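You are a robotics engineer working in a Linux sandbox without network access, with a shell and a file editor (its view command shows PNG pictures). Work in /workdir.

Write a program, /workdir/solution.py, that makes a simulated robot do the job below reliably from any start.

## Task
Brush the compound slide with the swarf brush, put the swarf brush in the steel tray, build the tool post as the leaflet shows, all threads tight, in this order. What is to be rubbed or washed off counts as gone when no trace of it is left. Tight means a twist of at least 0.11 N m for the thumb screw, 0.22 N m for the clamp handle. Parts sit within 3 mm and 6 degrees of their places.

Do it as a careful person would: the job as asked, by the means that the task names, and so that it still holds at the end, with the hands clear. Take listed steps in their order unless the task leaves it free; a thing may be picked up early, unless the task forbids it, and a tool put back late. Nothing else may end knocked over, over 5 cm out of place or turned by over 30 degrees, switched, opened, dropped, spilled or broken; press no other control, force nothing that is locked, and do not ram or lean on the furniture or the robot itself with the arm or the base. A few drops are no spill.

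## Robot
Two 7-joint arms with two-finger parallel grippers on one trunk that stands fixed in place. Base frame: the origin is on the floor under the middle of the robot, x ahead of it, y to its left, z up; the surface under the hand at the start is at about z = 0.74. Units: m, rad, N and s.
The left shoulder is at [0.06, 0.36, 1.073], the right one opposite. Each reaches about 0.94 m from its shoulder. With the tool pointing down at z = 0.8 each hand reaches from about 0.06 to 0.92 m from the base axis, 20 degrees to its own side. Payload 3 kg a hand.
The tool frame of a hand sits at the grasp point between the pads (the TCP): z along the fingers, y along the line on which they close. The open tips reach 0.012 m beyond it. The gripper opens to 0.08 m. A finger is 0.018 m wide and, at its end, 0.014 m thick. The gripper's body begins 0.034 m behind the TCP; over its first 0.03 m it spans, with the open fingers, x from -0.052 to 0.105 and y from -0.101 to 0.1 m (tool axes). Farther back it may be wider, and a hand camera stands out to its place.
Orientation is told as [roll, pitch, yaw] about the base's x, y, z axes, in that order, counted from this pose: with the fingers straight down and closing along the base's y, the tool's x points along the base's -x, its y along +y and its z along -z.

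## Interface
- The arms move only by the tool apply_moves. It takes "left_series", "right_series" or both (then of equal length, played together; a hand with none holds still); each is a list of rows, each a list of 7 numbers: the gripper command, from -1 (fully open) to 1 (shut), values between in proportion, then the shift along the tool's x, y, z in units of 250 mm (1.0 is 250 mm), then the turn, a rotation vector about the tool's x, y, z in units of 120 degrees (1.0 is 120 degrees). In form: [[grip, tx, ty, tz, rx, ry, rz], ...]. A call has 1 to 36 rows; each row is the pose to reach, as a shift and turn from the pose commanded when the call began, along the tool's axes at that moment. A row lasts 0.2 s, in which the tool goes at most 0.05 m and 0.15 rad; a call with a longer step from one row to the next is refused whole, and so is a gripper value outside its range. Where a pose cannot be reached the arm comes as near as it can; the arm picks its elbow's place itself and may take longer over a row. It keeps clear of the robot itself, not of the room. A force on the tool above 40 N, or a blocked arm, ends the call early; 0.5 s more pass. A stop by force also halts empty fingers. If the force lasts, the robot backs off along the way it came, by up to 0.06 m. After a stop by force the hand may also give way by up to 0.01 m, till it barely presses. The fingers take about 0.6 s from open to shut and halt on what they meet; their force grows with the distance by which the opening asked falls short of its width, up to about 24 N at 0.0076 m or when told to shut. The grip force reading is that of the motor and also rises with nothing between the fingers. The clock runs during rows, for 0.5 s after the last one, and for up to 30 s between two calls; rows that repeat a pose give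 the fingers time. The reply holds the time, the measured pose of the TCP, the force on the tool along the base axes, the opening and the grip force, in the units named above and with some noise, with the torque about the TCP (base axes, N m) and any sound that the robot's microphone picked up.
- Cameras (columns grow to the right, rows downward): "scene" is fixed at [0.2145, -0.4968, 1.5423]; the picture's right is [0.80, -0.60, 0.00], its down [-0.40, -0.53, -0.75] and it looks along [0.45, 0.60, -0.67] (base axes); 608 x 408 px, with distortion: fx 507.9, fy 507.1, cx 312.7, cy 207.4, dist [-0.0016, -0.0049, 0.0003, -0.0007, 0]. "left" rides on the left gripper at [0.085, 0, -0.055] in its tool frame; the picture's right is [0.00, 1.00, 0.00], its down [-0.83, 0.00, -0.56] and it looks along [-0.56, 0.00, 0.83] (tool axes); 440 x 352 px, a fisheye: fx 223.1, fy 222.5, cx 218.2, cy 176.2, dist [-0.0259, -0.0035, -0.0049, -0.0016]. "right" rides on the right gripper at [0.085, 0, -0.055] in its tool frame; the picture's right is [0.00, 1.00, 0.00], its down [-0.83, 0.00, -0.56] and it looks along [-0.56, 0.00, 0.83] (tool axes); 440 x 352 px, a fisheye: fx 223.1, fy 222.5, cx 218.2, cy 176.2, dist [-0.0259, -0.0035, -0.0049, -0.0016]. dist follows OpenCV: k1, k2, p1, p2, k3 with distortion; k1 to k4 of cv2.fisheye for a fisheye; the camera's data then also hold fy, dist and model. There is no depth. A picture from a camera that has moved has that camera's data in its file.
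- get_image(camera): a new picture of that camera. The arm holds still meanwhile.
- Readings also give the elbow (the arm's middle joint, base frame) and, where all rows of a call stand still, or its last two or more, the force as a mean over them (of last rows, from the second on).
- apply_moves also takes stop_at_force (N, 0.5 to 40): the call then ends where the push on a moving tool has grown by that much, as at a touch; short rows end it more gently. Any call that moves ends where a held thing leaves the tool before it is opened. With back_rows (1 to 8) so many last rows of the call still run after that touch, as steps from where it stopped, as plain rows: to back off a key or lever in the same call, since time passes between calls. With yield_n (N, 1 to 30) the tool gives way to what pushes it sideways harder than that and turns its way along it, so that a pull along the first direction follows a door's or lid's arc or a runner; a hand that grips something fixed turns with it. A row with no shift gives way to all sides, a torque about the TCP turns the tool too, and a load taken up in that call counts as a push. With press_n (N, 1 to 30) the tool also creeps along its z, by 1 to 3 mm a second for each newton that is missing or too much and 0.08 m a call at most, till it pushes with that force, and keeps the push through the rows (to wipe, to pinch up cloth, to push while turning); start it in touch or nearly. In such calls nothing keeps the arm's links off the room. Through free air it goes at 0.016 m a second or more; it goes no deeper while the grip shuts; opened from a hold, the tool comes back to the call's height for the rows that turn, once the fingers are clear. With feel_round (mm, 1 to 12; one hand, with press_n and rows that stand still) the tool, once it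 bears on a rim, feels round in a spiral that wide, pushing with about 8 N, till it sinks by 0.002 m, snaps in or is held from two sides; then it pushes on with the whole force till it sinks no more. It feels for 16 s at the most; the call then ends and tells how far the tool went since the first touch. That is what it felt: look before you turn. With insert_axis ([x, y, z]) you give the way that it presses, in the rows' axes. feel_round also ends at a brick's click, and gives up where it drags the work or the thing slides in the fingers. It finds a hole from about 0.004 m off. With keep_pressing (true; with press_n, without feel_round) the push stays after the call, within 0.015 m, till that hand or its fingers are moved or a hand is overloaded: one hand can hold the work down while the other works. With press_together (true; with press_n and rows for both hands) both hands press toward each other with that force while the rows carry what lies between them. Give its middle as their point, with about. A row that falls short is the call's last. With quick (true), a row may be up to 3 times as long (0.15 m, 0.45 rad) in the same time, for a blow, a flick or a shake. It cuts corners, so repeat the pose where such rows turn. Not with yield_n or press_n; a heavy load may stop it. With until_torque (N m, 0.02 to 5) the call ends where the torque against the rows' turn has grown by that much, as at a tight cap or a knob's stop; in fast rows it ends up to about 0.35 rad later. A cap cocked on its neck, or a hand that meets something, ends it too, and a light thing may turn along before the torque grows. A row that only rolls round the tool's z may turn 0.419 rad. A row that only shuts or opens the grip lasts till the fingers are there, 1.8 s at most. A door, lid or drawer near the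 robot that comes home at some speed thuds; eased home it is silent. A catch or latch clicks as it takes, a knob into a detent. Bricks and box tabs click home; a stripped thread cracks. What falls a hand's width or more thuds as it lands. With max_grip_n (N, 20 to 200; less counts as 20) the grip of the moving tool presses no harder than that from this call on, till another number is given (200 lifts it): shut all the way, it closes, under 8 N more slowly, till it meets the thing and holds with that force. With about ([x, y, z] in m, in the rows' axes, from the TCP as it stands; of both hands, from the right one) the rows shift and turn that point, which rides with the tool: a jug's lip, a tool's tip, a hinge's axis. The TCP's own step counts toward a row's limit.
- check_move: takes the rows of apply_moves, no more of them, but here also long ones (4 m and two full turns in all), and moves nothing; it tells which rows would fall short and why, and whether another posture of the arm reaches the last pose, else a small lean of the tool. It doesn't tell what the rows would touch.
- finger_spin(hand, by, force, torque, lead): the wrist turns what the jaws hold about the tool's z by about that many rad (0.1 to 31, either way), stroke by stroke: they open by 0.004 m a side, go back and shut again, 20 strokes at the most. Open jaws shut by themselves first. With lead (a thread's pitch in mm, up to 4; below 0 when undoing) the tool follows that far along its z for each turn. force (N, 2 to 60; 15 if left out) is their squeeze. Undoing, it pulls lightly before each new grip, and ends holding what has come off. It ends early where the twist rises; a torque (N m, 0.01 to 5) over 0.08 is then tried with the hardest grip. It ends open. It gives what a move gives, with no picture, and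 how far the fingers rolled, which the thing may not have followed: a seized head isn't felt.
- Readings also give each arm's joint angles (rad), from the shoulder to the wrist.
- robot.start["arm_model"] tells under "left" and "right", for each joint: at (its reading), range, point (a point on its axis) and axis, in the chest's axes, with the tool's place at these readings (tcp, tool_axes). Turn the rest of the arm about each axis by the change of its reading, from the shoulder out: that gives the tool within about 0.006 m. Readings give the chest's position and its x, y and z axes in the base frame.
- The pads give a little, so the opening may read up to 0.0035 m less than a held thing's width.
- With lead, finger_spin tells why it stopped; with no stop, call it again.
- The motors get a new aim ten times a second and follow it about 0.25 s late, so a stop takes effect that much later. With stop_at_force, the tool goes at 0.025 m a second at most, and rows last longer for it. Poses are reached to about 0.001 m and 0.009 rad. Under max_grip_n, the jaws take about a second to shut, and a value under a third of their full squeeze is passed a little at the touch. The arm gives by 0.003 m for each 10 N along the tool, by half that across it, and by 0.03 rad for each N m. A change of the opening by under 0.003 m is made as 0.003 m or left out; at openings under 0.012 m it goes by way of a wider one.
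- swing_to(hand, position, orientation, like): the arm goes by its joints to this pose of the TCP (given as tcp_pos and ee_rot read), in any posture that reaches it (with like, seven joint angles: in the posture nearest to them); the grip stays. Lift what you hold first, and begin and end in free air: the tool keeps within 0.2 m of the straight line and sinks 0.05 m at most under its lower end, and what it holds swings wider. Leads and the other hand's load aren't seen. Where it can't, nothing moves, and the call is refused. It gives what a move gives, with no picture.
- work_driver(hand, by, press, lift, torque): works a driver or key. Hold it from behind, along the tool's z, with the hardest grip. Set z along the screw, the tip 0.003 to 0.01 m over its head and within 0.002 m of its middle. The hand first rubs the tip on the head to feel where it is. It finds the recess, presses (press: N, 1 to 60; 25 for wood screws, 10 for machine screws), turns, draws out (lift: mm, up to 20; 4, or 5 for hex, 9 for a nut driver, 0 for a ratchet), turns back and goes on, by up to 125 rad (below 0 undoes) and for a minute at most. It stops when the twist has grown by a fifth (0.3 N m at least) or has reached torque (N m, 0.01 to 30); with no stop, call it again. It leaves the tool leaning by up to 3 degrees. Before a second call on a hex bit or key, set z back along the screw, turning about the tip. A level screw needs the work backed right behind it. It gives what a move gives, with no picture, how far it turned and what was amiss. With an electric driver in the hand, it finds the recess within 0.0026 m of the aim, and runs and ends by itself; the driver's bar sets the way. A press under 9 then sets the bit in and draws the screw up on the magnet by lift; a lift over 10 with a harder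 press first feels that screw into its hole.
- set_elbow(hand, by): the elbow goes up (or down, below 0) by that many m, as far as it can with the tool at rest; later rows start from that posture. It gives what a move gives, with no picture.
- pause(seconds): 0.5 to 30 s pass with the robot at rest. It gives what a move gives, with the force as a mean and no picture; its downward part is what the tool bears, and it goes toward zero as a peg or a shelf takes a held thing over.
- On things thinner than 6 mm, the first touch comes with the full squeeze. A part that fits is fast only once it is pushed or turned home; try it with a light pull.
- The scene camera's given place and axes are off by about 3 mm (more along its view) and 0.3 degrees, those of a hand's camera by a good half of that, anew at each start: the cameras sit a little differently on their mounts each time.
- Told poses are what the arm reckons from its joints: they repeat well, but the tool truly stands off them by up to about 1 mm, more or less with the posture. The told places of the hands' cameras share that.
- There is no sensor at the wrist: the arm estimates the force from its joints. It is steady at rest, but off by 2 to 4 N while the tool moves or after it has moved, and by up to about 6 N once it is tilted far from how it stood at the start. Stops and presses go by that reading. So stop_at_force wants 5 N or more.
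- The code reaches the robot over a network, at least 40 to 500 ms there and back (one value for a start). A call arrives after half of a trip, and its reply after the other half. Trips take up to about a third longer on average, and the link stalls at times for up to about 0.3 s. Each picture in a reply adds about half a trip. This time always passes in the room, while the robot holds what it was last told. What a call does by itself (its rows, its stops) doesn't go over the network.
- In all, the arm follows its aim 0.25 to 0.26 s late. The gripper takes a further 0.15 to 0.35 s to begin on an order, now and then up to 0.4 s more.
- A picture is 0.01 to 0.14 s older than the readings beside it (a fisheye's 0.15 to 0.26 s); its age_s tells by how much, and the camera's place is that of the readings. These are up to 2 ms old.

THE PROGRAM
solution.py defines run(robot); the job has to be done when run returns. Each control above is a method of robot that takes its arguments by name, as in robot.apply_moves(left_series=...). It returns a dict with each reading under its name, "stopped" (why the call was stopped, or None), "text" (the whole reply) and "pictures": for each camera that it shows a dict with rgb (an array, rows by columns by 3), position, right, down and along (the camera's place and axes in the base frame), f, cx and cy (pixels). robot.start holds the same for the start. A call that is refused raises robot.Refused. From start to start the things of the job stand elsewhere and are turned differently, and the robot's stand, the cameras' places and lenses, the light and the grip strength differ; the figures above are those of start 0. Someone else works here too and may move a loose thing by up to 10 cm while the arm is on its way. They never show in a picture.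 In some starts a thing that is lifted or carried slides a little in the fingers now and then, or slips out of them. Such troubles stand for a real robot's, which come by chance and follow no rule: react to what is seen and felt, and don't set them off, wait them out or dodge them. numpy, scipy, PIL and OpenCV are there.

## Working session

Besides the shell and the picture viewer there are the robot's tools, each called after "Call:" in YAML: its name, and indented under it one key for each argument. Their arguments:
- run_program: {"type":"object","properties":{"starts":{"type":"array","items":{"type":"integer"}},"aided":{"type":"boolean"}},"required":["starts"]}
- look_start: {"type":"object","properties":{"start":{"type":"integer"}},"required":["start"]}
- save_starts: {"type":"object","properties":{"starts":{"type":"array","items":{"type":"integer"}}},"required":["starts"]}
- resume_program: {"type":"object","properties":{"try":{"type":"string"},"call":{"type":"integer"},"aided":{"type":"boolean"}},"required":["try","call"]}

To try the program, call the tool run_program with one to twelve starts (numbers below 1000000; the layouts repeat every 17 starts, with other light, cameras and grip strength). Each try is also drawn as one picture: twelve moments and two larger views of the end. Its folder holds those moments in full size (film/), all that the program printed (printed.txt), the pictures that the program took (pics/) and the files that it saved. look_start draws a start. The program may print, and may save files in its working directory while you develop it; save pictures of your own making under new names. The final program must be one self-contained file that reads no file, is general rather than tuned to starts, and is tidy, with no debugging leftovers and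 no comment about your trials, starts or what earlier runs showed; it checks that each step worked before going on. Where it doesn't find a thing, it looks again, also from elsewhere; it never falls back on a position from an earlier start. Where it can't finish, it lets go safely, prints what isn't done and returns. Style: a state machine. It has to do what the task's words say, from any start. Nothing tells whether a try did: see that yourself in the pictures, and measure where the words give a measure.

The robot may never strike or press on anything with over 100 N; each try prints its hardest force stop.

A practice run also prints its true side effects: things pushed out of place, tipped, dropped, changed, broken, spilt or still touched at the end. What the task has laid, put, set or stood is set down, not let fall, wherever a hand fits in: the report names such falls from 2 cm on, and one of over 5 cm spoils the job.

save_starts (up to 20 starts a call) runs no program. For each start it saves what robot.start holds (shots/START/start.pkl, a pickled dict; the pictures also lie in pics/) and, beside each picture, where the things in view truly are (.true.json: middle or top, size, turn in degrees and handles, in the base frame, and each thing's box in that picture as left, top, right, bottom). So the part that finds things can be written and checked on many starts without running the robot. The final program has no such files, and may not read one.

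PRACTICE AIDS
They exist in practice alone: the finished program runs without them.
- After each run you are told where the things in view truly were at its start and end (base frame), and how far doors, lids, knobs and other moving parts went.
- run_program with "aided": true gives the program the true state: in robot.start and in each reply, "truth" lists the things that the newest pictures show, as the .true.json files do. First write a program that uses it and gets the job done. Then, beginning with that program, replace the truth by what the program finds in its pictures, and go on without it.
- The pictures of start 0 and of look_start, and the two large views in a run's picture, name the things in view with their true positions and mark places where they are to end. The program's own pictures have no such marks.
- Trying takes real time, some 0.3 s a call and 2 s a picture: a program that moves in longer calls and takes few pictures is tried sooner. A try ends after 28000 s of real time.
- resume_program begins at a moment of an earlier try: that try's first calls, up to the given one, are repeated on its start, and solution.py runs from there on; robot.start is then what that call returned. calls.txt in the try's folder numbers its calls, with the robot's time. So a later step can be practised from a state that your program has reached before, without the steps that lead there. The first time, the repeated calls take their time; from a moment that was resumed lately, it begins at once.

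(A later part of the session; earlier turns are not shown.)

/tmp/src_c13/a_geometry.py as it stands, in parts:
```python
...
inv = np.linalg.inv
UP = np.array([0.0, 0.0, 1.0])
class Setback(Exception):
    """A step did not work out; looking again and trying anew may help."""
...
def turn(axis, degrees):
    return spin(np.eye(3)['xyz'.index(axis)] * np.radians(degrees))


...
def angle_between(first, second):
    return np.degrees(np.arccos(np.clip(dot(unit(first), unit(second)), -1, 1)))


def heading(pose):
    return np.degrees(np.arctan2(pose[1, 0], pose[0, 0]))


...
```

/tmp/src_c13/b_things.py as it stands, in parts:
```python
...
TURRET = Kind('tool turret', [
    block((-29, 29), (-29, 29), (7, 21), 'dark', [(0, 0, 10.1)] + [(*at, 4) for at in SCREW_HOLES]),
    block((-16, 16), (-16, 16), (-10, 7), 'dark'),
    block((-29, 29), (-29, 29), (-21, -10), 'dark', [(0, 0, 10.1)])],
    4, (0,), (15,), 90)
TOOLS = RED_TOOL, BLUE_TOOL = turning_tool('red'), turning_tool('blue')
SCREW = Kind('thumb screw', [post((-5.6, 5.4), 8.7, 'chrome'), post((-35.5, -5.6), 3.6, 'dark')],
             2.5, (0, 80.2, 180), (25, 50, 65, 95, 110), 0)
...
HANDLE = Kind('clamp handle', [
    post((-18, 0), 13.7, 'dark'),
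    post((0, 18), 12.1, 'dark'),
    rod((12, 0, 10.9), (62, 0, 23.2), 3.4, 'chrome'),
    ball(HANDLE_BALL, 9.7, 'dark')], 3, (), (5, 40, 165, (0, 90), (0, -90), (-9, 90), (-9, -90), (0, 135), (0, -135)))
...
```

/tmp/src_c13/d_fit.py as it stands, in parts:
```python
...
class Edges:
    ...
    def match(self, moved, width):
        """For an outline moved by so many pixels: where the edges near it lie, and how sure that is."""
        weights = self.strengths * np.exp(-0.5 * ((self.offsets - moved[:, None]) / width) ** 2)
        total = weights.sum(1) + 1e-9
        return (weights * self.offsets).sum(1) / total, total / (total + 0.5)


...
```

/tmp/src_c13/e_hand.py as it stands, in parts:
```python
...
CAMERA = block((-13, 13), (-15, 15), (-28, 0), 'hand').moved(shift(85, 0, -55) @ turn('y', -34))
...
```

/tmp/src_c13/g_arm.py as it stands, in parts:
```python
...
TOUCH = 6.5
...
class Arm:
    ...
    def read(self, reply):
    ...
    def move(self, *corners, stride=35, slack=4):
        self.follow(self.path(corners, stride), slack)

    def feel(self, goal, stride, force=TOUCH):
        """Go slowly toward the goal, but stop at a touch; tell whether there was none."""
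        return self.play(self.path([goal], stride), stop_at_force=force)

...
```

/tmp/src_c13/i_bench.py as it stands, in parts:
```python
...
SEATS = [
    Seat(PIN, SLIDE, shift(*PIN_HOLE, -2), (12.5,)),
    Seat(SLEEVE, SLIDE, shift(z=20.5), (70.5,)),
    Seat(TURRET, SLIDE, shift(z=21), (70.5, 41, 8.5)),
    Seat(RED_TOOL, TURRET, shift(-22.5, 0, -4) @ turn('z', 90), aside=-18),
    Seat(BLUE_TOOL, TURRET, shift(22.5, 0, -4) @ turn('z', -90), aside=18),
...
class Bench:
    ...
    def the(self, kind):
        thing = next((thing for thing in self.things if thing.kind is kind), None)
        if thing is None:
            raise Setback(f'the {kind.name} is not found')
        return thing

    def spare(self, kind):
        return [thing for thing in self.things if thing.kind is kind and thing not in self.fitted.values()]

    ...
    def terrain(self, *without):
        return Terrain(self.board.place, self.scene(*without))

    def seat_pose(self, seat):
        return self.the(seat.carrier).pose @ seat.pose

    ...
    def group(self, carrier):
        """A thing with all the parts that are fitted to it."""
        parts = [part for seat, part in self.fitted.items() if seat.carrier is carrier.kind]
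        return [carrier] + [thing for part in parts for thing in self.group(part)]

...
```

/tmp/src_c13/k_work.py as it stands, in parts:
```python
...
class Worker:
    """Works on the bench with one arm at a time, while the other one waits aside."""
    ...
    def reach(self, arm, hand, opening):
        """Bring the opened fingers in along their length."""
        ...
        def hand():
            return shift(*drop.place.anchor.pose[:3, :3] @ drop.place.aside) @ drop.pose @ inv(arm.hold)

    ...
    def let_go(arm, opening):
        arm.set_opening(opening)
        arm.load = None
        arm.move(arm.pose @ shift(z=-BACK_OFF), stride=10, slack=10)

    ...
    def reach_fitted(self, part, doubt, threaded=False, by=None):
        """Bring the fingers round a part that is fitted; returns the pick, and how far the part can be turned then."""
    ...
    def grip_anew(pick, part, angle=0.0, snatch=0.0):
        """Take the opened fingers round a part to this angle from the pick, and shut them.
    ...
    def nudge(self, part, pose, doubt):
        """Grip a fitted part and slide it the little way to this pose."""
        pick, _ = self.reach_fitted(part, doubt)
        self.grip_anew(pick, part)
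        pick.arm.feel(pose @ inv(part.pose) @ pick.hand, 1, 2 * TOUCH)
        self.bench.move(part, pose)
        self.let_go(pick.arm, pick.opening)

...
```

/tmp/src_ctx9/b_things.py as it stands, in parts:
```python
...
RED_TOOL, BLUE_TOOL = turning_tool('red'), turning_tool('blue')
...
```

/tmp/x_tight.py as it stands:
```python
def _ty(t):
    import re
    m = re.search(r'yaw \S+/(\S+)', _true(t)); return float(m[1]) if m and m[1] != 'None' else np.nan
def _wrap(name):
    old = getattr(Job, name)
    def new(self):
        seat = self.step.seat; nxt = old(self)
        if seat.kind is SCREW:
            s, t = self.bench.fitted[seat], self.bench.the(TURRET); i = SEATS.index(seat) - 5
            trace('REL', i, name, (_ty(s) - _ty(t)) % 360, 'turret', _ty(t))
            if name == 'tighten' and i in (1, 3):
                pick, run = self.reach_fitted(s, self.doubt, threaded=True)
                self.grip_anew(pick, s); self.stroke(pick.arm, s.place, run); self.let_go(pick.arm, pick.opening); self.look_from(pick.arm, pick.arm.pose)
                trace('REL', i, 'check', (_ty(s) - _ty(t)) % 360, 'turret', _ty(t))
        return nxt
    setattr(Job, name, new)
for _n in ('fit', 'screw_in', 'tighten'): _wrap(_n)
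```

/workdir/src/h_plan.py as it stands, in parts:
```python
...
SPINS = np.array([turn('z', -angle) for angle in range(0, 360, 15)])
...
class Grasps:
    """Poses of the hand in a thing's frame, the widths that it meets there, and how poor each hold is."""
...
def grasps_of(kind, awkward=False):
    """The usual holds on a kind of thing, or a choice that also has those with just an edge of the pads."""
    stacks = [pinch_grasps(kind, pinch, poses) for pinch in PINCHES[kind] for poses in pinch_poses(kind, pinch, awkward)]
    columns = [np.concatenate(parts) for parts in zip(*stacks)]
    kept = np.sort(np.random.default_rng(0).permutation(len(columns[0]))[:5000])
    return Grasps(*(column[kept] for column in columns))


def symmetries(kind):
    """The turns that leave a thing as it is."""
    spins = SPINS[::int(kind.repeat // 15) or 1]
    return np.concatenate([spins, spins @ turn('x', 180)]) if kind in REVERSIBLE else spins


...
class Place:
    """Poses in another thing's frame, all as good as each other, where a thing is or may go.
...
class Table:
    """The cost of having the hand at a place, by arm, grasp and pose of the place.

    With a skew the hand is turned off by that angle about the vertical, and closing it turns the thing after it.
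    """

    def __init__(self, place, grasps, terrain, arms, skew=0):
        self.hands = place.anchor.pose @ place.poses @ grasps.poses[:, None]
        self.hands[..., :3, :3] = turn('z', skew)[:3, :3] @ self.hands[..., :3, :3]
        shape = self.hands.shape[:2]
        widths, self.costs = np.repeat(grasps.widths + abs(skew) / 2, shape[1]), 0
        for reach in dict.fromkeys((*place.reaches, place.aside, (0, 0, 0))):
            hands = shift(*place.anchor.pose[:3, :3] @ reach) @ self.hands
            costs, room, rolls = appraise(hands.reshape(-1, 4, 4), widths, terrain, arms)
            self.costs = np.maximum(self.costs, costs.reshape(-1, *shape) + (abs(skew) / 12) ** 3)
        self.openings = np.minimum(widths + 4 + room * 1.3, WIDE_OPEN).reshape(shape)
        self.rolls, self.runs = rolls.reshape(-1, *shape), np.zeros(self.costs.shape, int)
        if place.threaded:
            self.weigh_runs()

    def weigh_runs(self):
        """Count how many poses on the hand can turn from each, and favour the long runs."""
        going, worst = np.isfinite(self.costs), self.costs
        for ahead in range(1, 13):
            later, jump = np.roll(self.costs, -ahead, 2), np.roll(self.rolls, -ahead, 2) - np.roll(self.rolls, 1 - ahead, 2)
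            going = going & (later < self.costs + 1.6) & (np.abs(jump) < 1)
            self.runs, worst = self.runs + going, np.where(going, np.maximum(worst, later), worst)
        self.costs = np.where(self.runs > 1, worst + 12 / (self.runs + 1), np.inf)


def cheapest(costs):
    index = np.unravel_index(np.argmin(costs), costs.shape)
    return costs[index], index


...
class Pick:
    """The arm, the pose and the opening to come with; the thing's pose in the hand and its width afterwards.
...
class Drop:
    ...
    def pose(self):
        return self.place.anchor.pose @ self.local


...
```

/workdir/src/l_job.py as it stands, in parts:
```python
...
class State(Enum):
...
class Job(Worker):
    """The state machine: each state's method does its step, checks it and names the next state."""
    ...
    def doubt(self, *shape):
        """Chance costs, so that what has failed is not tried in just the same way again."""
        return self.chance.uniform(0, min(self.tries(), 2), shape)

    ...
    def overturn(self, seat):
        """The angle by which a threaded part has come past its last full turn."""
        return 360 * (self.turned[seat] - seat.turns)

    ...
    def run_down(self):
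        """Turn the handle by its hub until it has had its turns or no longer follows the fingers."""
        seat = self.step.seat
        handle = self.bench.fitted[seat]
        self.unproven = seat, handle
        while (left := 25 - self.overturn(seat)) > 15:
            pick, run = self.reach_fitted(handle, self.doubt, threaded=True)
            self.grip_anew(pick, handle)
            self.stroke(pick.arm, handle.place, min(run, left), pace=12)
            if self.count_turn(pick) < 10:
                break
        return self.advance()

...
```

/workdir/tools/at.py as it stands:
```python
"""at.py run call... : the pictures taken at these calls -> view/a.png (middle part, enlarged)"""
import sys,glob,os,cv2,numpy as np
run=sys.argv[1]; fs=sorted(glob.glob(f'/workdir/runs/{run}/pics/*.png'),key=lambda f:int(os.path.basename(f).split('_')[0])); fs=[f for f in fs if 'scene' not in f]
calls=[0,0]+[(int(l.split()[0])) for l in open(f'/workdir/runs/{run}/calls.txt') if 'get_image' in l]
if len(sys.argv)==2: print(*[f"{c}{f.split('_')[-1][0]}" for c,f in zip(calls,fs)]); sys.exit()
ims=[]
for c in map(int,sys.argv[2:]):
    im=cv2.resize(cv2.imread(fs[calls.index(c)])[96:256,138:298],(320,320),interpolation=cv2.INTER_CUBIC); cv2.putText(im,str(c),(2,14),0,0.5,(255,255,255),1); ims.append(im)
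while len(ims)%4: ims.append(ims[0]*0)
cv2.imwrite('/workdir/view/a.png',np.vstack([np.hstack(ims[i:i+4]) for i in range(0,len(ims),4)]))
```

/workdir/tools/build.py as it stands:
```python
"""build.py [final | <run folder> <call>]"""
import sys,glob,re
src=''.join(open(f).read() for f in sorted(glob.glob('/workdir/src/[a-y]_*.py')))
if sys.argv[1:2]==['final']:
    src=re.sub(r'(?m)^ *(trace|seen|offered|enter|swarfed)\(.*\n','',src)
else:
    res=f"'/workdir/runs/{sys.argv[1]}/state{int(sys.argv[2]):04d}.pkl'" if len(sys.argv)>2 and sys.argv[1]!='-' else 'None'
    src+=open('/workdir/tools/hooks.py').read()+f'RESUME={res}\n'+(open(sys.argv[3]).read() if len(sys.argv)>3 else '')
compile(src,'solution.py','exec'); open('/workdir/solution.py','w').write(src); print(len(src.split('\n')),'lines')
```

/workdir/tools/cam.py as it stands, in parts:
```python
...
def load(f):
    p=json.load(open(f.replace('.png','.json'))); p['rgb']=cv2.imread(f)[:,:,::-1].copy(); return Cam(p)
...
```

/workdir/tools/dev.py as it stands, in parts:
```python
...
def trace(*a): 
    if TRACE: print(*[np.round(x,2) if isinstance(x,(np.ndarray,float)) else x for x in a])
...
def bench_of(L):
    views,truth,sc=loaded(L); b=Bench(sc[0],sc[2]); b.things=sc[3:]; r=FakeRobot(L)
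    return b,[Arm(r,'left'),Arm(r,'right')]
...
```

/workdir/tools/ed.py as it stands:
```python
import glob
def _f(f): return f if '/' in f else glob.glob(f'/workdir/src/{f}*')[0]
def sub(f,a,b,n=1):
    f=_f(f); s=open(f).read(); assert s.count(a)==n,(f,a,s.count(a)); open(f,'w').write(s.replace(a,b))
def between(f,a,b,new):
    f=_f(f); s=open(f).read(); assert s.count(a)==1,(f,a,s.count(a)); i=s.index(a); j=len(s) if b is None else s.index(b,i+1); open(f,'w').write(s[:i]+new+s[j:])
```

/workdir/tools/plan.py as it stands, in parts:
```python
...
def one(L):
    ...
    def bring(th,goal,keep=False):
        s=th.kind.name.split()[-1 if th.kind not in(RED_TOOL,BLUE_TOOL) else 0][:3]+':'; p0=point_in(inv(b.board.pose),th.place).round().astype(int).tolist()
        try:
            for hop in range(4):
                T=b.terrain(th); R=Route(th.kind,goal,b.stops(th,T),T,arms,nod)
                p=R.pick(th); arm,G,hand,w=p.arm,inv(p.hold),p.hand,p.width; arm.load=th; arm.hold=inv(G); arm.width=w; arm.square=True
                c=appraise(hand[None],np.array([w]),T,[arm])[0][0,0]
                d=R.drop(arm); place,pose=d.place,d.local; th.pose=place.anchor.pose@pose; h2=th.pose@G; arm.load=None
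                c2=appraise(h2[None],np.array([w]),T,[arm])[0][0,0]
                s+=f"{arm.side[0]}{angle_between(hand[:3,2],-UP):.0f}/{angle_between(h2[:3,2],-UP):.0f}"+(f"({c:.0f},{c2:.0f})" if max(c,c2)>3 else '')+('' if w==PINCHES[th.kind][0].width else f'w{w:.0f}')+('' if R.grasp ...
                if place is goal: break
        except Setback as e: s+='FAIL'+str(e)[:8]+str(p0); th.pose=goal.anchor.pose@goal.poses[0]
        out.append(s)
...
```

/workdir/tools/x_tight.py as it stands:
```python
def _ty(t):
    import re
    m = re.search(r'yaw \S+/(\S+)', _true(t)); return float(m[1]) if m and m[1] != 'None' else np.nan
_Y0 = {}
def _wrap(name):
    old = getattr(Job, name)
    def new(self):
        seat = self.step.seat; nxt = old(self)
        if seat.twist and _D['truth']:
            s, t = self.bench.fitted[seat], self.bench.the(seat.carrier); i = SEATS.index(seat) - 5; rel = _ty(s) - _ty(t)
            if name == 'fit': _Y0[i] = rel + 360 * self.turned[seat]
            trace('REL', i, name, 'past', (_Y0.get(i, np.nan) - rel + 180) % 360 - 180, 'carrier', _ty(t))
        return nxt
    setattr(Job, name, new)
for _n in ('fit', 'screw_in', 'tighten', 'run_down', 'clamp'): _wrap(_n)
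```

```bash
cd /workdir; export OMP_NUM_THREADS=1 OPENBLAS_NUM_THREADS=1; cp /tmp/src_c13/h_plan.py src/h_plan.py
cat > /tmp/t_rim.py <<'EOF'
exec(open('/workdir/tools/dev.py').read())
nod=lambda *s: np.zeros(s)
def one(L):
    b,arms=bench_of(L)
    for seat in SEATS:
        th=b.spare(seat.kind)[0]; th.pose=b.seat_pose(seat); b.fitted[seat]=th
    w=Worker.__new__(Worker); w.arms=arms; w.out=[arms[0]]; w.bench=b; w.reach=lambda *a:None
    T,H=b.the(TURRET),b.the(HANDLE)
    b.move(T,T.pose@turn('z',-7))
    for a in range(0,360,60):
        H.pose=b.seat_pose(SEATS[-1])@turn('z',a)
        for k in TOOLS:
            print(L,a,k.name,end=' ')
            try: w.reach_fitted(b.the(k),nod)
            except Setback as e: print(e)
for L in (0,3,6): one(L)
EOF
python3 /tmp/t_rim.py
```

```text
0 0 red tool plan stroke left 0.67 tilt 20.0 run 0 opening 21.2 [46.59  0.    9.87] 180.0
0 0 blue tool plan stroke left 0.58 tilt 20.0 run 0 opening 21.2 [-46.57   0.     7.05] 0.0
0 60 red tool no way is found to grip the red tool
0 60 blue tool no way is found to grip the blue tool
0 120 red tool no way is found to grip the red tool
0 120 blue tool no way is found to grip the blue tool
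0 180 red tool plan stroke left 0.67 tilt 20.0 run 0 opening 21.2 [46.59  0.    9.87] 180.0
0 180 blue tool plan stroke left 0.58 tilt 20.0 run 0 opening 21.2 [-46.57   0.     7.05] 0.0
0 240 red tool plan stroke left 0.72 tilt 20.0 run 0 opening 21.2 [47.1   0.   11.28] 180.0
0 240 blue tool plan stroke left 0.58 tilt 20.0 run 0 opening 21.2 [-46.57   0.     7.05] 0.0
0 300 red tool plan stroke left 0.67 tilt 20.0 run 0 opening 21.2 [46.59  0.    9.87] 180.0
0 300 blue tool plan stroke left 0.72 tilt 20.0 run 0 opening 21.2 [-48.1    0.    11.28] 0.0
3 0 red tool plan stroke left 0.67 tilt 19.99 run 0 opening 21.2 [46.59  0.    9.87] 180.0
3 0 blue tool plan stroke left 0.58 tilt 19.99 run 0 opening 21.2 [-46.57   0.     7.05] 0.0
3 60 red tool no way is found to grip the red tool
3 60 blue tool no way is found to grip the blue tool
3 120 red tool no way is found to grip the red tool
3 120 blue tool no way is found to grip the blue tool
3 180 red tool plan stroke left 0.67 tilt 19.99 run 0 opening 21.2 [46.59  0.    9.87] 180.0
3 180 blue tool plan stroke left 0.58 tilt 19.99 run 0 opening 21.2 [-46.57   0.     7.05] 0.0
3 240 red tool plan stroke left 0.67 tilt 19.99 run 0 opening 21.2 [46.59  0.    9.87] 180.0
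3 240 blue tool plan stroke left 0.58 tilt 19.99 run 0 opening 21.2 [-46.57   0.     7.05] 0.0
3 300 red tool plan stroke left 0.67 tilt 19.99 run 0 opening 21.2 [46.59  0.    9.87] 180.0
3 300 blue tool plan stroke left 0.72 tilt 19.99 run 0 opening 21.2 [-48.1    0.    11.28] 0.0
6 0 red tool plan stroke left 0.87 tilt 30.01 run 0 opening 21.2 [47.5   0.    7.79] 0.0
6 0 blue tool plan stroke left 0.83 tilt 30.01 run 0 opening 21.2 [-47.75   0.     6.5 ] 180.0
6 60 red tool no way is found to grip the red tool
6 60 blue tool no way is found to grip the blue tool
6 120 red tool no way is found to grip the red tool
6 120 blue tool no way is found to grip the blue tool
6 180 red tool plan stroke left 0.87 tilt 30.01 run 0 opening 21.2 [47.5   0.    7.79] 0.0
6 180 blue tool plan stroke left 0.72 tilt 20.01 run 0 opening 21.2 [-48.1    0.    11.28] 180.0
6 240 red tool plan stroke left 0.87 tilt 30.01 run 0 opening 21.2 [47.5   0.    7.79] 0.0
6 240 blue tool plan stroke left 0.72 tilt 20.01 run 0 opening 21.2 [-48.1    0.    11.28] 180.0
6 300 red tool plan stroke left 0.87 tilt 30.01 run 0 opening 21.2 [47.5   0.    7.79] 0.0
6 300 blue tool plan stroke left 0.72 tilt 20.01 run 0 opening 21.2 [-48.1    0.    11.28] 180.0
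```

```bash
cd /workdir; export OMP_NUM_THREADS=1 OPENBLAS_NUM_THREADS=1
cat > /tmp/e2.py <<'EOF'
exec(open('/workdir/tools/ed.py').read())
between('k',"    def reach_fitted(self","    @staticmethod\n    def grip_anew",'''    def best_grip(self, part, doubt, threaded=False, by=None):
        """The cost and the pick of the best grip on a part that is fitted, and how far the part can be turned then."""
        grasps = grasps_of(by or part.kind)
        upright = np.flatnonzero((grasps.poses[:, 2, 2] < -0.78) & (grasps.widths == grasps.widths[0]))
        firm = upright[np.argsort(grasps.costs[upright])[:700]]
        grasps = Grasps(grasps.poses[firm], grasps.widths[firm], grasps.costs[firm])
        place = Place(part, SPINS if threaded else symmetries(part.kind), threaded=threaded)
        table = Table(place, grasps, self.bench.terrain(part), self.arms)
        costs = table.costs[..., :len(symmetries(part.kind))] + (grasps.costs + doubt(*table.costs.shape[:2]))[..., None]
        costs += [[[2 * (arm not in self.out)]] for arm in self.arms]
        cost, index = cheapest(costs)
        opening = np.roll(table.openings[index[1]], -index[2])[:table.runs[index] + 1].min()
        trace('plan stroke', self.arms[index[0]].side, cost, 'tilt', angle_between(table.hands[index[1:]][:3, 2], -UP), 'run', 15 * table.runs[index], 'opening', opening, grasps.poses[index[1]][:3, 3], heading(grasps.poses[index[1]]))
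        pick = Pick(self.arms[index[0]], table.hands[index[1:]], opening, inv(grasps.poses[index[1]]), grasps.widths[0])
        return cost, pick, 15 * table.runs[index]

    def reach_fitted(self, part, doubt, threaded=False, by=None):
        """Bring the fingers round a part that is fitted; returns the pick, and how far the part can be turned then."""
        cost, pick, run = self.best_grip(part, doubt, threaded, by)
        if np.isinf(cost):
            raise Setback(f'no way is found to grip the {part.kind.name}')
        self.reach(pick.arm, pick.hand, pick.opening)
        return pick, run

''')
between('k',"    def nudge(self","    def look_at_post",'''    def nudge(self, part, pose, doubt):
        """Grip a fitted part, or else a screw that sits in it, and slide it the little way to this pose."""
        handholds = [thing for thing in self.bench.group(part) if thing is part or thing.kind is SCREW]
        held = min(handholds, key=lambda thing: self.best_grip(thing, doubt)[0] + 3 * (thing is not part))
        pick, _ = self.reach_fitted(held, doubt)
        self.grip_anew(pick, held)
        pick.arm.feel(pose @ inv(part.pose) @ pick.hand, 1, 2 * TOUCH)
        self.bench.move(part, pose)
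        self.let_go(pick.arm, pick.opening)

''')
EOF
python3 /tmp/e2.py
cat > /tmp/t_rim.py <<'EOF'
exec(open('/workdir/tools/dev.py').read())
TRACE=False
nod=lambda *s: np.zeros(s)
def one(L):
    b,arms=bench_of(L)
    for seat in SEATS:
        th=b.spare(seat.kind)[0]; th.pose=b.seat_pose(seat); b.fitted[seat]=th
    w=Worker.__new__(Worker); w.arms=arms; w.out=[arms[0]]; w.bench=b; w.reach=lambda *a:None
    T,H=b.the(TURRET),b.the(HANDLE)
    b.move(T,T.pose@turn('z',-7))
    for a in range(0,360,30):
        H.pose=b.seat_pose(SEATS[-1])@turn('z',a); t=time.time()
        o=[w.best_grip(b.fitted[s],nod) for s in SEATS[5:9]]
        print(L,a,*[f"{c:.1f}{p.arm.side[0]}@{angle_between(p.hand[:3,2],-UP):.0f}" for c,p,r in o],f'{time.time()-t:.0f}s',flush=True)
from multiprocessing import Pool
Pool(2).map(one,(0,6))
EOF
python3 /tmp/t_rim.py | sort -n -k1 -k2
```

```text
0 0 8.0l@37 1.0l@5 infl@5 0.1l@12 1s
0 30 8.2l@12 1.0l@5 1.0l@5 0.1l@12 0s
0 60 infl@5 1.0l@5 0.3l@12 0.7l@30 0s
0 90 1.5l@30 1.0l@5 0.3l@12 8.0l@37 0s
0 120 0.4l@12 1.1l@5 0.3l@12 8.1l@0 0s
0 150 0.1l@12 1.6l@5 0.3l@12 infl@5 0s
0 180 0.1l@12 infl@5 0.3l@12 1.5l@30 0s
0 210 0.1l@12 8.1l@0 0.3l@12 0.4l@30 0s
0 240 0.1l@12 infl@5 0.9l@12 0.1l@12 0s
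0 270 0.1l@12 11.4r@37 8.0l@37 0.1l@12 0s
0 300 0.1l@12 1.0l@5 8.1l@0 0.1l@12 0s
0 330 0.7l@30 1.0l@5 infl@5 0.1l@12 0s
6 0 8.0l@37 1.2l@20 infl@5 0.1l@12 1s
6 30 infl@5 1.2l@20 infl@5 0.1l@12 0s
6 60 infl@5 1.2l@20 6.7l@12 0.6l@20 0s
6 90 infl@5 1.2l@20 6.7l@12 8.0l@37 0s
6 120 3.1l@37 1.2l@20 6.7l@12 8.1l@0 0s
6 150 1.3l@20 3.9l@5 6.7l@12 infl@5 0s
6 180 1.1l@12 infl@5 6.7l@12 1.5l@30 0s
6 210 1.1l@12 infl@5 7.5l@12 0.3l@20 0s
6 240 1.1l@12 infl@5 infl@5 0.1l@12 0s
6 270 1.1l@12 1.5l@30 infl@5 0.1l@12 0s
6 300 1.1l@12 1.2l@20 infl@5 0.1l@12 0s
6 330 1.1l@12 1.2l@20 infl@5 0.1l@12 0s
```

```bash
cd /workdir; cat runs/041_start63/printed.txt; python3 tools/at.py 041_start63 | fold -w 200; sed -n 1,3p runs/041_start63/calls.txt | cut -c1-300; awk '$1>=243 && $1<=262' runs/041_start63/calls.txt | cut -c1-220
```

```text
fit: the tool turret is no longer where it was
fit: the tool turret is no longer where it was
The job is done.
0l 0r 4l 6l 8l 11l 13l 15l 20r 22r 24r 27r 29r 31r 34r 36r 38r 46r 49r 57l 59l 61l 69l 71l 78l 85l 87l 93l 97r 99r 101r 109r 113r 116r 120r 124l 126l 128l 136l 140l 144l 147l 149l 151l 159l 163l 167l 
171r 173r 175r 183r 191r 195l 197l 199l 207l 215l 218l 220l 222l 226r 228r 230r 239r 242r 246r 324r 328r 330r 332r 335r 337r 339r 343l 345l 347l 355l 359l 363l 372l 377l 379l 381l 384l 386l 388l 393r 
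395r 397r 400r 402r 404r 409l 411l 413l 422l 428l 433l 437l 480l 483l 485l 487l 491r 493r 495r 503r 507r 512r 524r 531r 535r 537r 540r 542r 544r 551l 553l 555l 558l 562l 564l 567l 569l 571l 579l 582l 
586l 646l 651r 653r 655r 663r 666r 670r 712r 730l 747l 764l 781l 784l 786l 788l 799l 801l 803l 807r 809r 811r 819r 824r 828r 832l 834l 836l 844l 847l 851l 855r 857r 859r 867r 875r 887r 897r 909r 919r 
931l 943l 957l 969l 980l 992l 995l 997l 999l
1 4.2 s apply_moves
2 5.2 s apply_moves
3 8.5 s apply_moves
243 562.7 s apply_moves
244 564.3 s apply_moves
245 566.4 s apply_moves
246 566.5 s get_image
247 568.5 s apply_moves
248 571.7 s apply_moves
249 573.0 s apply_moves
250 576.0 s apply_moves
251 578.0 s apply_moves
252 579.8 s apply_moves
253 583.6 s apply_moves
254 585.5 s apply_moves
255 589.1 s apply_moves
256 590.9 s apply_moves
257 594.4 s apply_moves
258 596.2 s apply_moves
259 599.8 s apply_moves
260 601.6 s apply_moves
261 605.4 s apply_moves
262 607.3 s apply_moves
```

```bash
cd /workdir; python3 tools/at.py 041_start63 239 242 246 324 355 359 363 372 503 507 512 524
```

```text
(no output)
```

View /workdir/view/a.png

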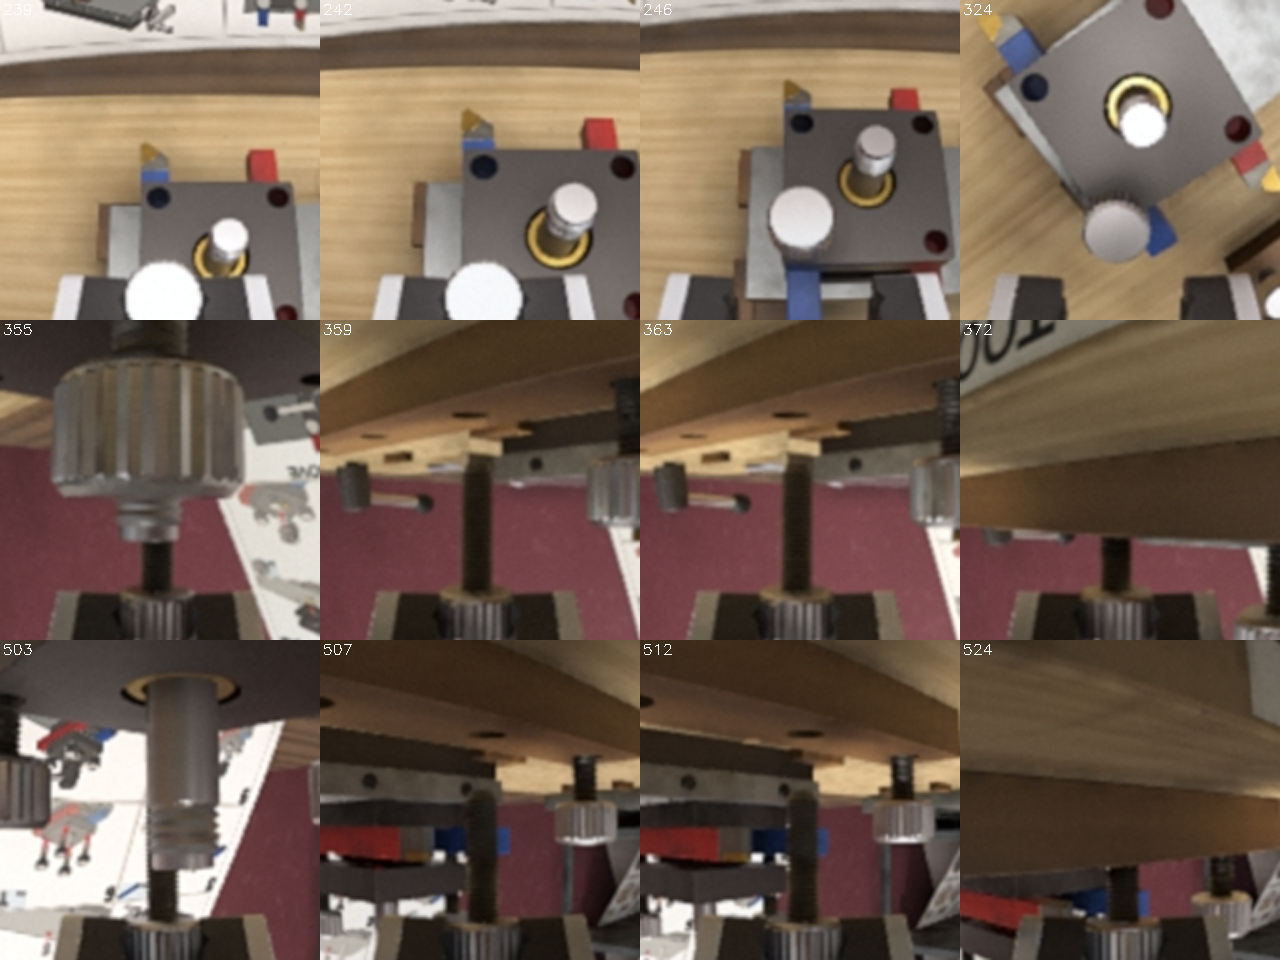

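```bash
cd /workdir; cat > tools/holds.py <<'EOF'
"""holds.py glob : screw deliveries by tilt and camera side"""
import sys,glob,re,pickle,numpy as np
for d in sorted(glob.glob(f'/workdir/runs/{sys.argv[1]}*')):
    try: log=open(d+'/log.txt').read().split('\n'); f=open(d+'/views.pkl','rb')
    except OSError: continue
    cam={}
    while f.peek(1):
        try: m=pickle.load(f)
        except Exception: break
        cam[m['n']]=(np.degrees(np.arcsin(-m['told'][2,2])),np.degrees(np.arccos(-m['hand'][2,2])))
    cur=None; out=[]
    for l in log:
        m=re.match(r'\[(\d+) \S+ (.*)',l)
        if not m: continue
        n,t=int(m[1]),m[2]
        if t.startswith('drop '): kind=t.split()[1]
        if t.startswith('hold thumb') and n in cam:
            if cur is None: cur=dict(n=n,kind=kind,cam=cam[n],pecks=0,sank=0,end='')
        if cur:
            if t.startswith('peck'): cur['pecks']+=1
            if t.startswith('sank'): cur['sank']+=1
            if t.startswith('SETBACK'): cur['end']=t[8:50]
            if t.startswith(('====','pick ')):
                if cur['cam'][1]>28: out.append(cur)
                cur=None
    for c in out: print(d.split('/')[-1],c['n'],c['kind'],'dip %.0f tilt %.0f'%c['cam'],'sank',c['sank'],'pecks',c['pecks'],c['end'])
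EOF
(python3 tools/holds.py 03; python3 tools/holds.py 029) | sort -k5 -n
```

```text
036_start74 735 goal dip -5 tilt 60 sank 1 pecks 0 
037_start56 356 goal dip -5 tilt 60 sank 3 pecks 22 
031_start36 636 goal dip -4 tilt 60 sank 1 pecks 0 
032_start42 413 goal dip -4 tilt 60 sank 1 pecks 0 
032_start46 234 goal dip -4 tilt 60 sank 1 pecks 0 
034_start37 390 goal dip -4 tilt 60 sank 1 pecks 0 
034_start39 372 goal dip -4 tilt 60 sank 3 pecks 2 
034_start65 693 goal dip -4 tilt 60 sank 3 pecks 1 
036_start43 441 goal dip -4 tilt 60 sank 1 pecks 0 
036_start74 297 goal dip -4 tilt 60 sank 1 pecks 0 
037_start43 555 goal dip -4 tilt 60 sank 3 pecks 10 
037_start50 474 goal dip -4 tilt 60 sank 1 pecks 0 
037_start52 608 goal dip -4 tilt 60 sank 1 pecks 0 
037_start55 346 goal dip -4 tilt 60 sank 1 pecks 0 
032_start45 496 goal dip 3 tilt 52 sank 1 pecks 0 
036_start74 540 goal dip 3 tilt 52 sank 0 pecks 0 
031_start34 569 goal dip 4 tilt 52 sank 1 pecks 0 
031_start34 660 goal dip 4 tilt 52 sank 1 pecks 0 
031_start35 306 goal dip 4 tilt 52 sank 1 pecks 0 
031_start35 586 goal dip 4 tilt 52 sank 1 pecks 0 
031_start38 340 goal dip 4 tilt 52 sank 1 pecks 0 
032_start41 339 goal dip 4 tilt 52 sank 1 pecks 0 
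032_start41 714 goal dip 4 tilt 52 sank 1 pecks 0 
032_start42 234 goal dip 4 tilt 52 sank 1 pecks 0 
032_start45 341 goal dip 4 tilt 52 sank 1 pecks 0 
032_start45 428 goal dip 4 tilt 52 sank 1 pecks 0 
032_start46 46 goal dip 4 tilt 52 sank 1 pecks 0 
032_start46 484 goal dip 4 tilt 52 sank 3 pecks 8 
032_start47 419 goal dip 4 tilt 52 sank 1 pecks 0 
032_start47 511 goal dip 4 tilt 52 sank 2 pecks 0 
032_start48 494 goal dip 4 tilt 52 sank 1 pecks 0 
032_start49 491 goal dip 4 tilt 52 sank 1 pecks 0 
032_start49 561 goal dip 4 tilt 52 sank 1 pecks 0 the thumb screw has given way in the finge
034_start37 534 goal dip 4 tilt 52 sank 1 pecks 0 
034_start39 297 goal dip 4 tilt 52 sank 1 pecks 0 
034_start57 342 goal dip 4 tilt 52 sank 1 pecks 0 
034_start65 540 goal dip 4 tilt 52 sank 1 pecks 0 
036_start43 368 goal dip 4 tilt 52 sank 1 pecks 0 
036_start44 385 goal dip 4 tilt 52 sank 1 pecks 0 
036_start65 526 goal dip 4 tilt 52 sank 1 pecks 0 
036_start74 536 goal dip 4 tilt 52 sank 0 pecks 0 the tool turret is no longer where it was
037_start43 370 goal dip 4 tilt 52 sank 2 pecks 0 
037_start50 380 goal dip 4 tilt 52 sank 1 pecks 0 
037_start51 380 goal dip 4 tilt 52 sank 1 pecks 0 
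037_start52 440 goal dip 4 tilt 52 sank 1 pecks 0 
037_start54 273 goal dip 4 tilt 52 sank 3 pecks 24 
037_start54 450 goal dip 4 tilt 52 sank 1 pecks 0 
037_start54 553 goal dip 4 tilt 52 sank 1 pecks 0 
037_start54 629 goal dip 4 tilt 52 sank 1 pecks 0 
037_start56 612 goal dip 4 tilt 52 sank 1 pecks 0 
038_start56 618 goal dip 4 tilt 52 sank 1 pecks 0 
031_start35 454 goal dip 11 tilt 45 sank 1 pecks 0 
032_start40 46 goal dip 11 tilt 45 sank 1 pecks 0 
034_start37 510 goal dip 11 tilt 45 sank 1 pecks 0 
034_start39 46 goal dip 11 tilt 45 sank 1 pecks 0 
034_start57 47 goal dip 11 tilt 45 sank 3 pecks 22 
034_start65 388 stop dip 11 tilt 45 sank 1 pecks 0 
036_start74 47 goal dip 11 tilt 45 sank 1 pecks 0 
037_start52 291 goal dip 11 tilt 45 sank 1 pecks 0 
031_start35 566 stop dip 16 tilt 40 sank 1 pecks 0 
037_start52 588 stop dip 16 tilt 40 sank 1 pecks 0 
031_start35 48 goal dip 19 tilt 37 sank 1 pecks 0 
032_start42 48 goal dip 19 tilt 37 sank 1 pecks 0 
037_start52 48 goal dip 19 tilt 37 sank 1 pecks 0 
037_start53 46 goal dip 19 tilt 37 sank 1 pecks 0 
037_start53 68 goal dip 19 tilt 37 sank 1 pecks 0 
031_start36 48 goal dip 25 tilt 30 sank 1 pecks 0 
031_start38 72 goal dip 26 tilt 30 sank 1 pecks 0 
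032_start41 454 goal dip 26 tilt 30 sank 1 pecks 0 
034_start37 311 stop dip 26 tilt 30 sank 1 pecks 0 
036_start65 305 goal dip 26 tilt 30 sank 2 pecks 0 
031_start34 471 goal dip 64 tilt 60 sank 1 pecks 0 
031_start36 421 goal dip 64 tilt 60 sank 1 pecks 0 
031_start36 498 goal dip 64 tilt 60 sank 1 pecks 0 
032_start40 316 stop dip 64 tilt 60 sank 1 pecks 0 
032_start40 489 goal dip 64 tilt 60 sank 1 pecks 0 
032_start40 719 goal dip 64 tilt 60 sank 1 pecks 0 
032_start41 74 goal dip 64 tilt 60 sank 1 pecks 0 
032_start46 340 goal dip 64 tilt 60 sank 1 pecks 0 
032_start47 328 goal dip 64 tilt 60 sank 1 pecks 0 
032_start47 633 goal dip 64 tilt 60 sank 1 pecks 0 
032_start48 263 goal dip 64 tilt 60 sank 2 pecks 0 
032_start48 676 goal dip 64 tilt 60 sank 1 pecks 0 
032_start49 827 goal dip 64 tilt 60 sank 1 pecks 0 
034_start37 223 goal dip 64 tilt 60 sank 1 pecks 0 
034_start39 527 goal dip 64 tilt 60 sank 1 pecks 0 
034_start57 433 goal dip 64 tilt 60 sank 2 pecks 0 
036_start43 234 goal dip 64 tilt 60 sank 1 pecks 0 
036_start43 525 goal dip 64 tilt 60 sank 1 pecks 0 
036_start44 280 goal dip 64 tilt 60 sank 1 pecks 0 
036_start44 551 goal dip 64 tilt 60 sank 3 pecks 4 
036_start65 611 goal dip 64 tilt 60 sank 1 pecks 0 
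036_start74 389 goal dip 64 tilt 60 sank 1 pecks 0 
037_start43 234 goal dip 64 tilt 60 sank 1 pecks 0 
037_start50 275 goal dip 64 tilt 60 sank 1 pecks 0 
037_start50 550 goal dip 64 tilt 60 sank 1 pecks 0 
037_start51 262 goal dip 64 tilt 60 sank 1 pecks 0 
037_start51 475 goal dip 64 tilt 60 sank 1 pecks 0 
037_start53 306 goal dip 64 tilt 60 sank 1 pecks 0 
037_start53 438 goal dip 64 tilt 60 sank 1 pecks 0 
037_start55 526 goal dip 64 tilt 60 sank 1 pecks 0 
037_start56 277 goal dip 64 tilt 60 sank 1 pecks 0 
037_start56 70 goal dip 64 tilt 60 sank 1 pecks 0 
032_start45 237 goal dip 65 tilt 60 sank 1 pecks 0 
031_start38 48 goal dip 72 tilt 52 sank 1 pecks 0 
031_start38 632 goal dip 72 tilt 52 sank 1 pecks 0 
032_start42 343 goal dip 72 tilt 52 sank 1 pecks 0 
032_start48 48 goal dip 72 tilt 52 sank 1 pecks 0 
032_start49 309 goal dip 72 tilt 52 sank 1 pecks 0 
034_start65 625 goal dip 72 tilt 52 sank 1 pecks 0 
036_start44 481 goal dip 72 tilt 52 sank 2 pecks 0 
037_start43 469 goal dip 72 tilt 52 sank 1 pecks 0 
037_start55 46 goal dip 72 tilt 52 sank 1 pecks 0 
034_start65 48 goal dip 79 tilt 45 sank 1 pecks 0 
036_start65 48 goal dip 79 tilt 45 sank 3 pecks 59 
031_start34 448 stop dip 84 tilt 40 sank 1 pecks 0 
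031_start35 391 stop dip 84 tilt 40 sank 1 pecks 0 
037_start52 377 stop dip 84 tilt 40 sank 1 pecks 0 
032_start41 694 stop dip 85 tilt 40 sank 1 pecks 0 
031_start36 69 goal dip 86 tilt 30 sank 2 pecks 0 a move was refused: row 1 steps farther th
031_start36 79 goal dip 86 tilt 30 sank 2 pecks 0 
031_start34 48 goal dip 87 tilt 37 sank 2 pecks 0 
032_start49 48 goal dip 87 tilt 37 sank 3 pecks 1 
037_start51 48 goal dip 87 tilt 37 sank 1 pecks 0 
032_start48 243 stop dip 89 tilt 35 sank 1 pecks 0 /workdir/tools/holds.py:10: RuntimeWarning: invalid value encountered in arccos
  cam[m['n']]=(np.degrees(np.arcsin(-m['told'][2,2])),np.degrees(np.arccos(-m['hand'][2,2])))
```

```bash
cd /workdir; export OMP_NUM_THREADS=1 OPENBLAS_NUM_THREADS=1; grep -n "class Shape" -A22 src/a_geometry.py | head -40
cat > /tmp/e3.py <<'EOF'
exec(open('/workdir/tools/ed.py').read())
sub('h',"""    With a skew the hand is turned off by that angle about the vertical, and closing it turns the thing after it.
""","""    With a skew the hand is turned off by that angle about the vertical, and closing it turns the thing after it.
    Where the thing may catch, the camera should look down on the place, or it cannot tell how far off that is.
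""")
sub('h',"""        self.openings = np.minimum(widths""","""        if place.catches:
            self.costs += np.interp((self.hands @ CAMERA.pose)[..., 2, 2], (-0.45, 0), (0, 1))
        self.openings = np.minimum(widths""")
sub('l',"while (left := 25 - self.overturn(seat)) > 15:","while (left := -self.overturn(seat)) > 15:")
EOF
python3 /tmp/e3.py; sed -i 's/p=R.pick(th); arm,G/p=R.pick(th)\n                if p is None or p.drag is not None: raise Setback("nopick" if p is None else "drag")\n                arm,G/' tools/plan.py; timeout 560 python3 tools/plan.py 0,1,2,4,6,7,9,12
```

```text
103:class Shape:
104-    """A block, a rod along its z or a ball, with round holes (x, y, radius) through its z faces."""
105-    form: str
106-    pose: np.ndarray
107-    half: np.ndarray
108-    look: str
109-    holes: tuple = ()
110-
111-    def moved(self, pose):
112-        return Shape(self.form, pose @ self.pose, self.half, self.look, self.holes)
113-
114-    def corners(self):
115-        return apply(self.pose, np.array(list(itertools.product((-1, 1), repeat=3))) * self.half)
116-
117-    def creases(self, spacing):
118-        """Rows of point, tangent and the two face normals along the sharp edges."""
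119-        rows, axes = [], np.eye(3)
120-        if self.form == 'block':
121-            for i, a, b in itertools.product(range(3), (-1, 1), (-1, 1)):
122-                first, second = a * axes[i - 1], b * axes[i - 2]
123-                rows += [((first + second) * self.half + t * axes[i], axes[i], first, second)
124-                         for t in ticks(self.half[i], spacing)]
125-        for face in (UP, -UP):
{'swarf brush': 803, 'index pin': 576, 'centre sleeve': 1139, 'tool turret': 294, 'red tool': 672, 'blue tool': 672, 'thumb screw': 747, 'thrust washer': 126, 'spacing collar': 857, 'clamp handle': 4050, 'lever of the clamp handle': 1306} 4.894665718078613
L1 41s bru:l12/18 bru:l0/0 pin:r20/20>S>l0/0 sle:r30/30 tur:l0/0 red:r12/12 blu:l1/0 scr:r35/45[90@0,2] scr:l60/40w8>F>r20/60[90@0,2] scr:l19/30[90@0,2] scr:l60/40w8>F>r20/60[90@0,2] was:l3/0 col:l0/0 han:r27/30[180@0,1]
L0 62s bru:l12/18 bru:l1/0 pin:l0/0 sle:r30/30 tur:l5/5 red:r12/12 blu:l2/0 scr:l10/11w12>F>r28/52[90@0,2] scr:l42/11(4,0)w12AWK4.9>F>l35/45[90@0,2] scr:l11/5>F>l20/60[90@0,2] scr:r21/30[90@0,2] was:l4/0 col:l20/20 han:r27/30[180@0,1]
L2 46s bru:l12/18 bru:l1/0 pin:l60/30(3,0)AWK2.6>F>l0/0 sle:l0/0 tur:l0/0 red:r5/5 blu:l12/12 scr:l21/60[90@0,2] scr:r20/60[90@5,2] scr:r17/30[90@0,2] scr:r8/37[90@0,2] was:l8/5 col:l5/5 han:r17/20[180@5,1]
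L4 65s bru:l6/25 bru:l1/0 pin:l0/0 sle:r30/30 tur:l0/0 red:r12/12 blu:l1/0 scr:l28/52[90@0,2] scr:r13/11w12>F>l35/45[90@0,2] scr:r28/45[90@0,2] scr:r24/30[90@0,2] was:l4/0 col:r20/20AWK0.8>S>l12/12 han:r27/30[180@0,1]
L6 45s bru:l13/18 bru:l2/0 pin:r30/30>F>l12/12 sle:l30/30 tur:l12/12 red:l12/12 blu:l13/12 scr:r8/5>F>l20/60[90@0,4] scr:l20/60[30@12,5] scr:l28/52[90@30,2] scr:r49/60[90@0,2] was:l8/5 col:l60/30(3,4) han:l34/37[120@20,2]
L9 42s bru:l20/10 bru:l1/0 pin:r20/20(0,3) sle:r12/12 tur:l0/0 red:r12/12 blu:l12/12 scr:l20/60[90@0,2] scr:r13/10>F>r28/52[90@20,2] scr:r13/10>F>r28/52[90@0,2] scr:l18/10>F>l20/60[90@0,2] was:r2/5 col:r38/12 han:r17/20[180@0,1]
L7 68s bru:l12/18 bru:l1/0 pin:l12/12 sle:r30/30 tur:l0/0 red:r12/12 blu:l1/0 scr:r20/60[90@0,2] scr:l28/52[90@0,2] scr:l21/10w12>F>l20/60[90@0,2] scr:l19/11w12>F>l20/60[90@0,2] was:l3/0 col:l12/12 han:r12/3>F>l30/60[180@0,1]
L12 38s bru:l21/10 bru:l1/0 pin:r20/20(0,3) sle:l0/0 tur:l12/12 red:r12/12 blu:l12/12 scr:r21/60[90@0,2] scr:r21/60[90@20,2] scr:r22/10>F>r28/52[90@0,2] scr:r20/60[90@0,2] was:r3/5 col:r52/52(4,2)>S>r5/5 han:r17/20[180@0,1]
```

```bash
cd /workdir; cp tools/x_tight.py tools/x_align.py; cat >> tools/x_align.py <<'EOF'
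_all_steps = all_steps
def all_steps():
    steps = _all_steps()
    steps.remove(next(s for s in steps if s.state is State.ALIGN and s.seat.kind is TURRET))
    return steps
_align, _misfit = Job.align, misfit
def _forced(self):
    global misfit
    last = [s for s in self.steps if s.state is State.ALIGN and s.seat.kind is RED_TOOL][-1]
    if self.step is last and not last.rounds: misfit = lambda *a: max(_misfit(*a), 0.9)
    try: return _align(self)
    finally: misfit = _misfit
Job.align = _forced
EOF
python3 tools/build.py - 0 tools/x_align.py
```

```text
2682 lines
```

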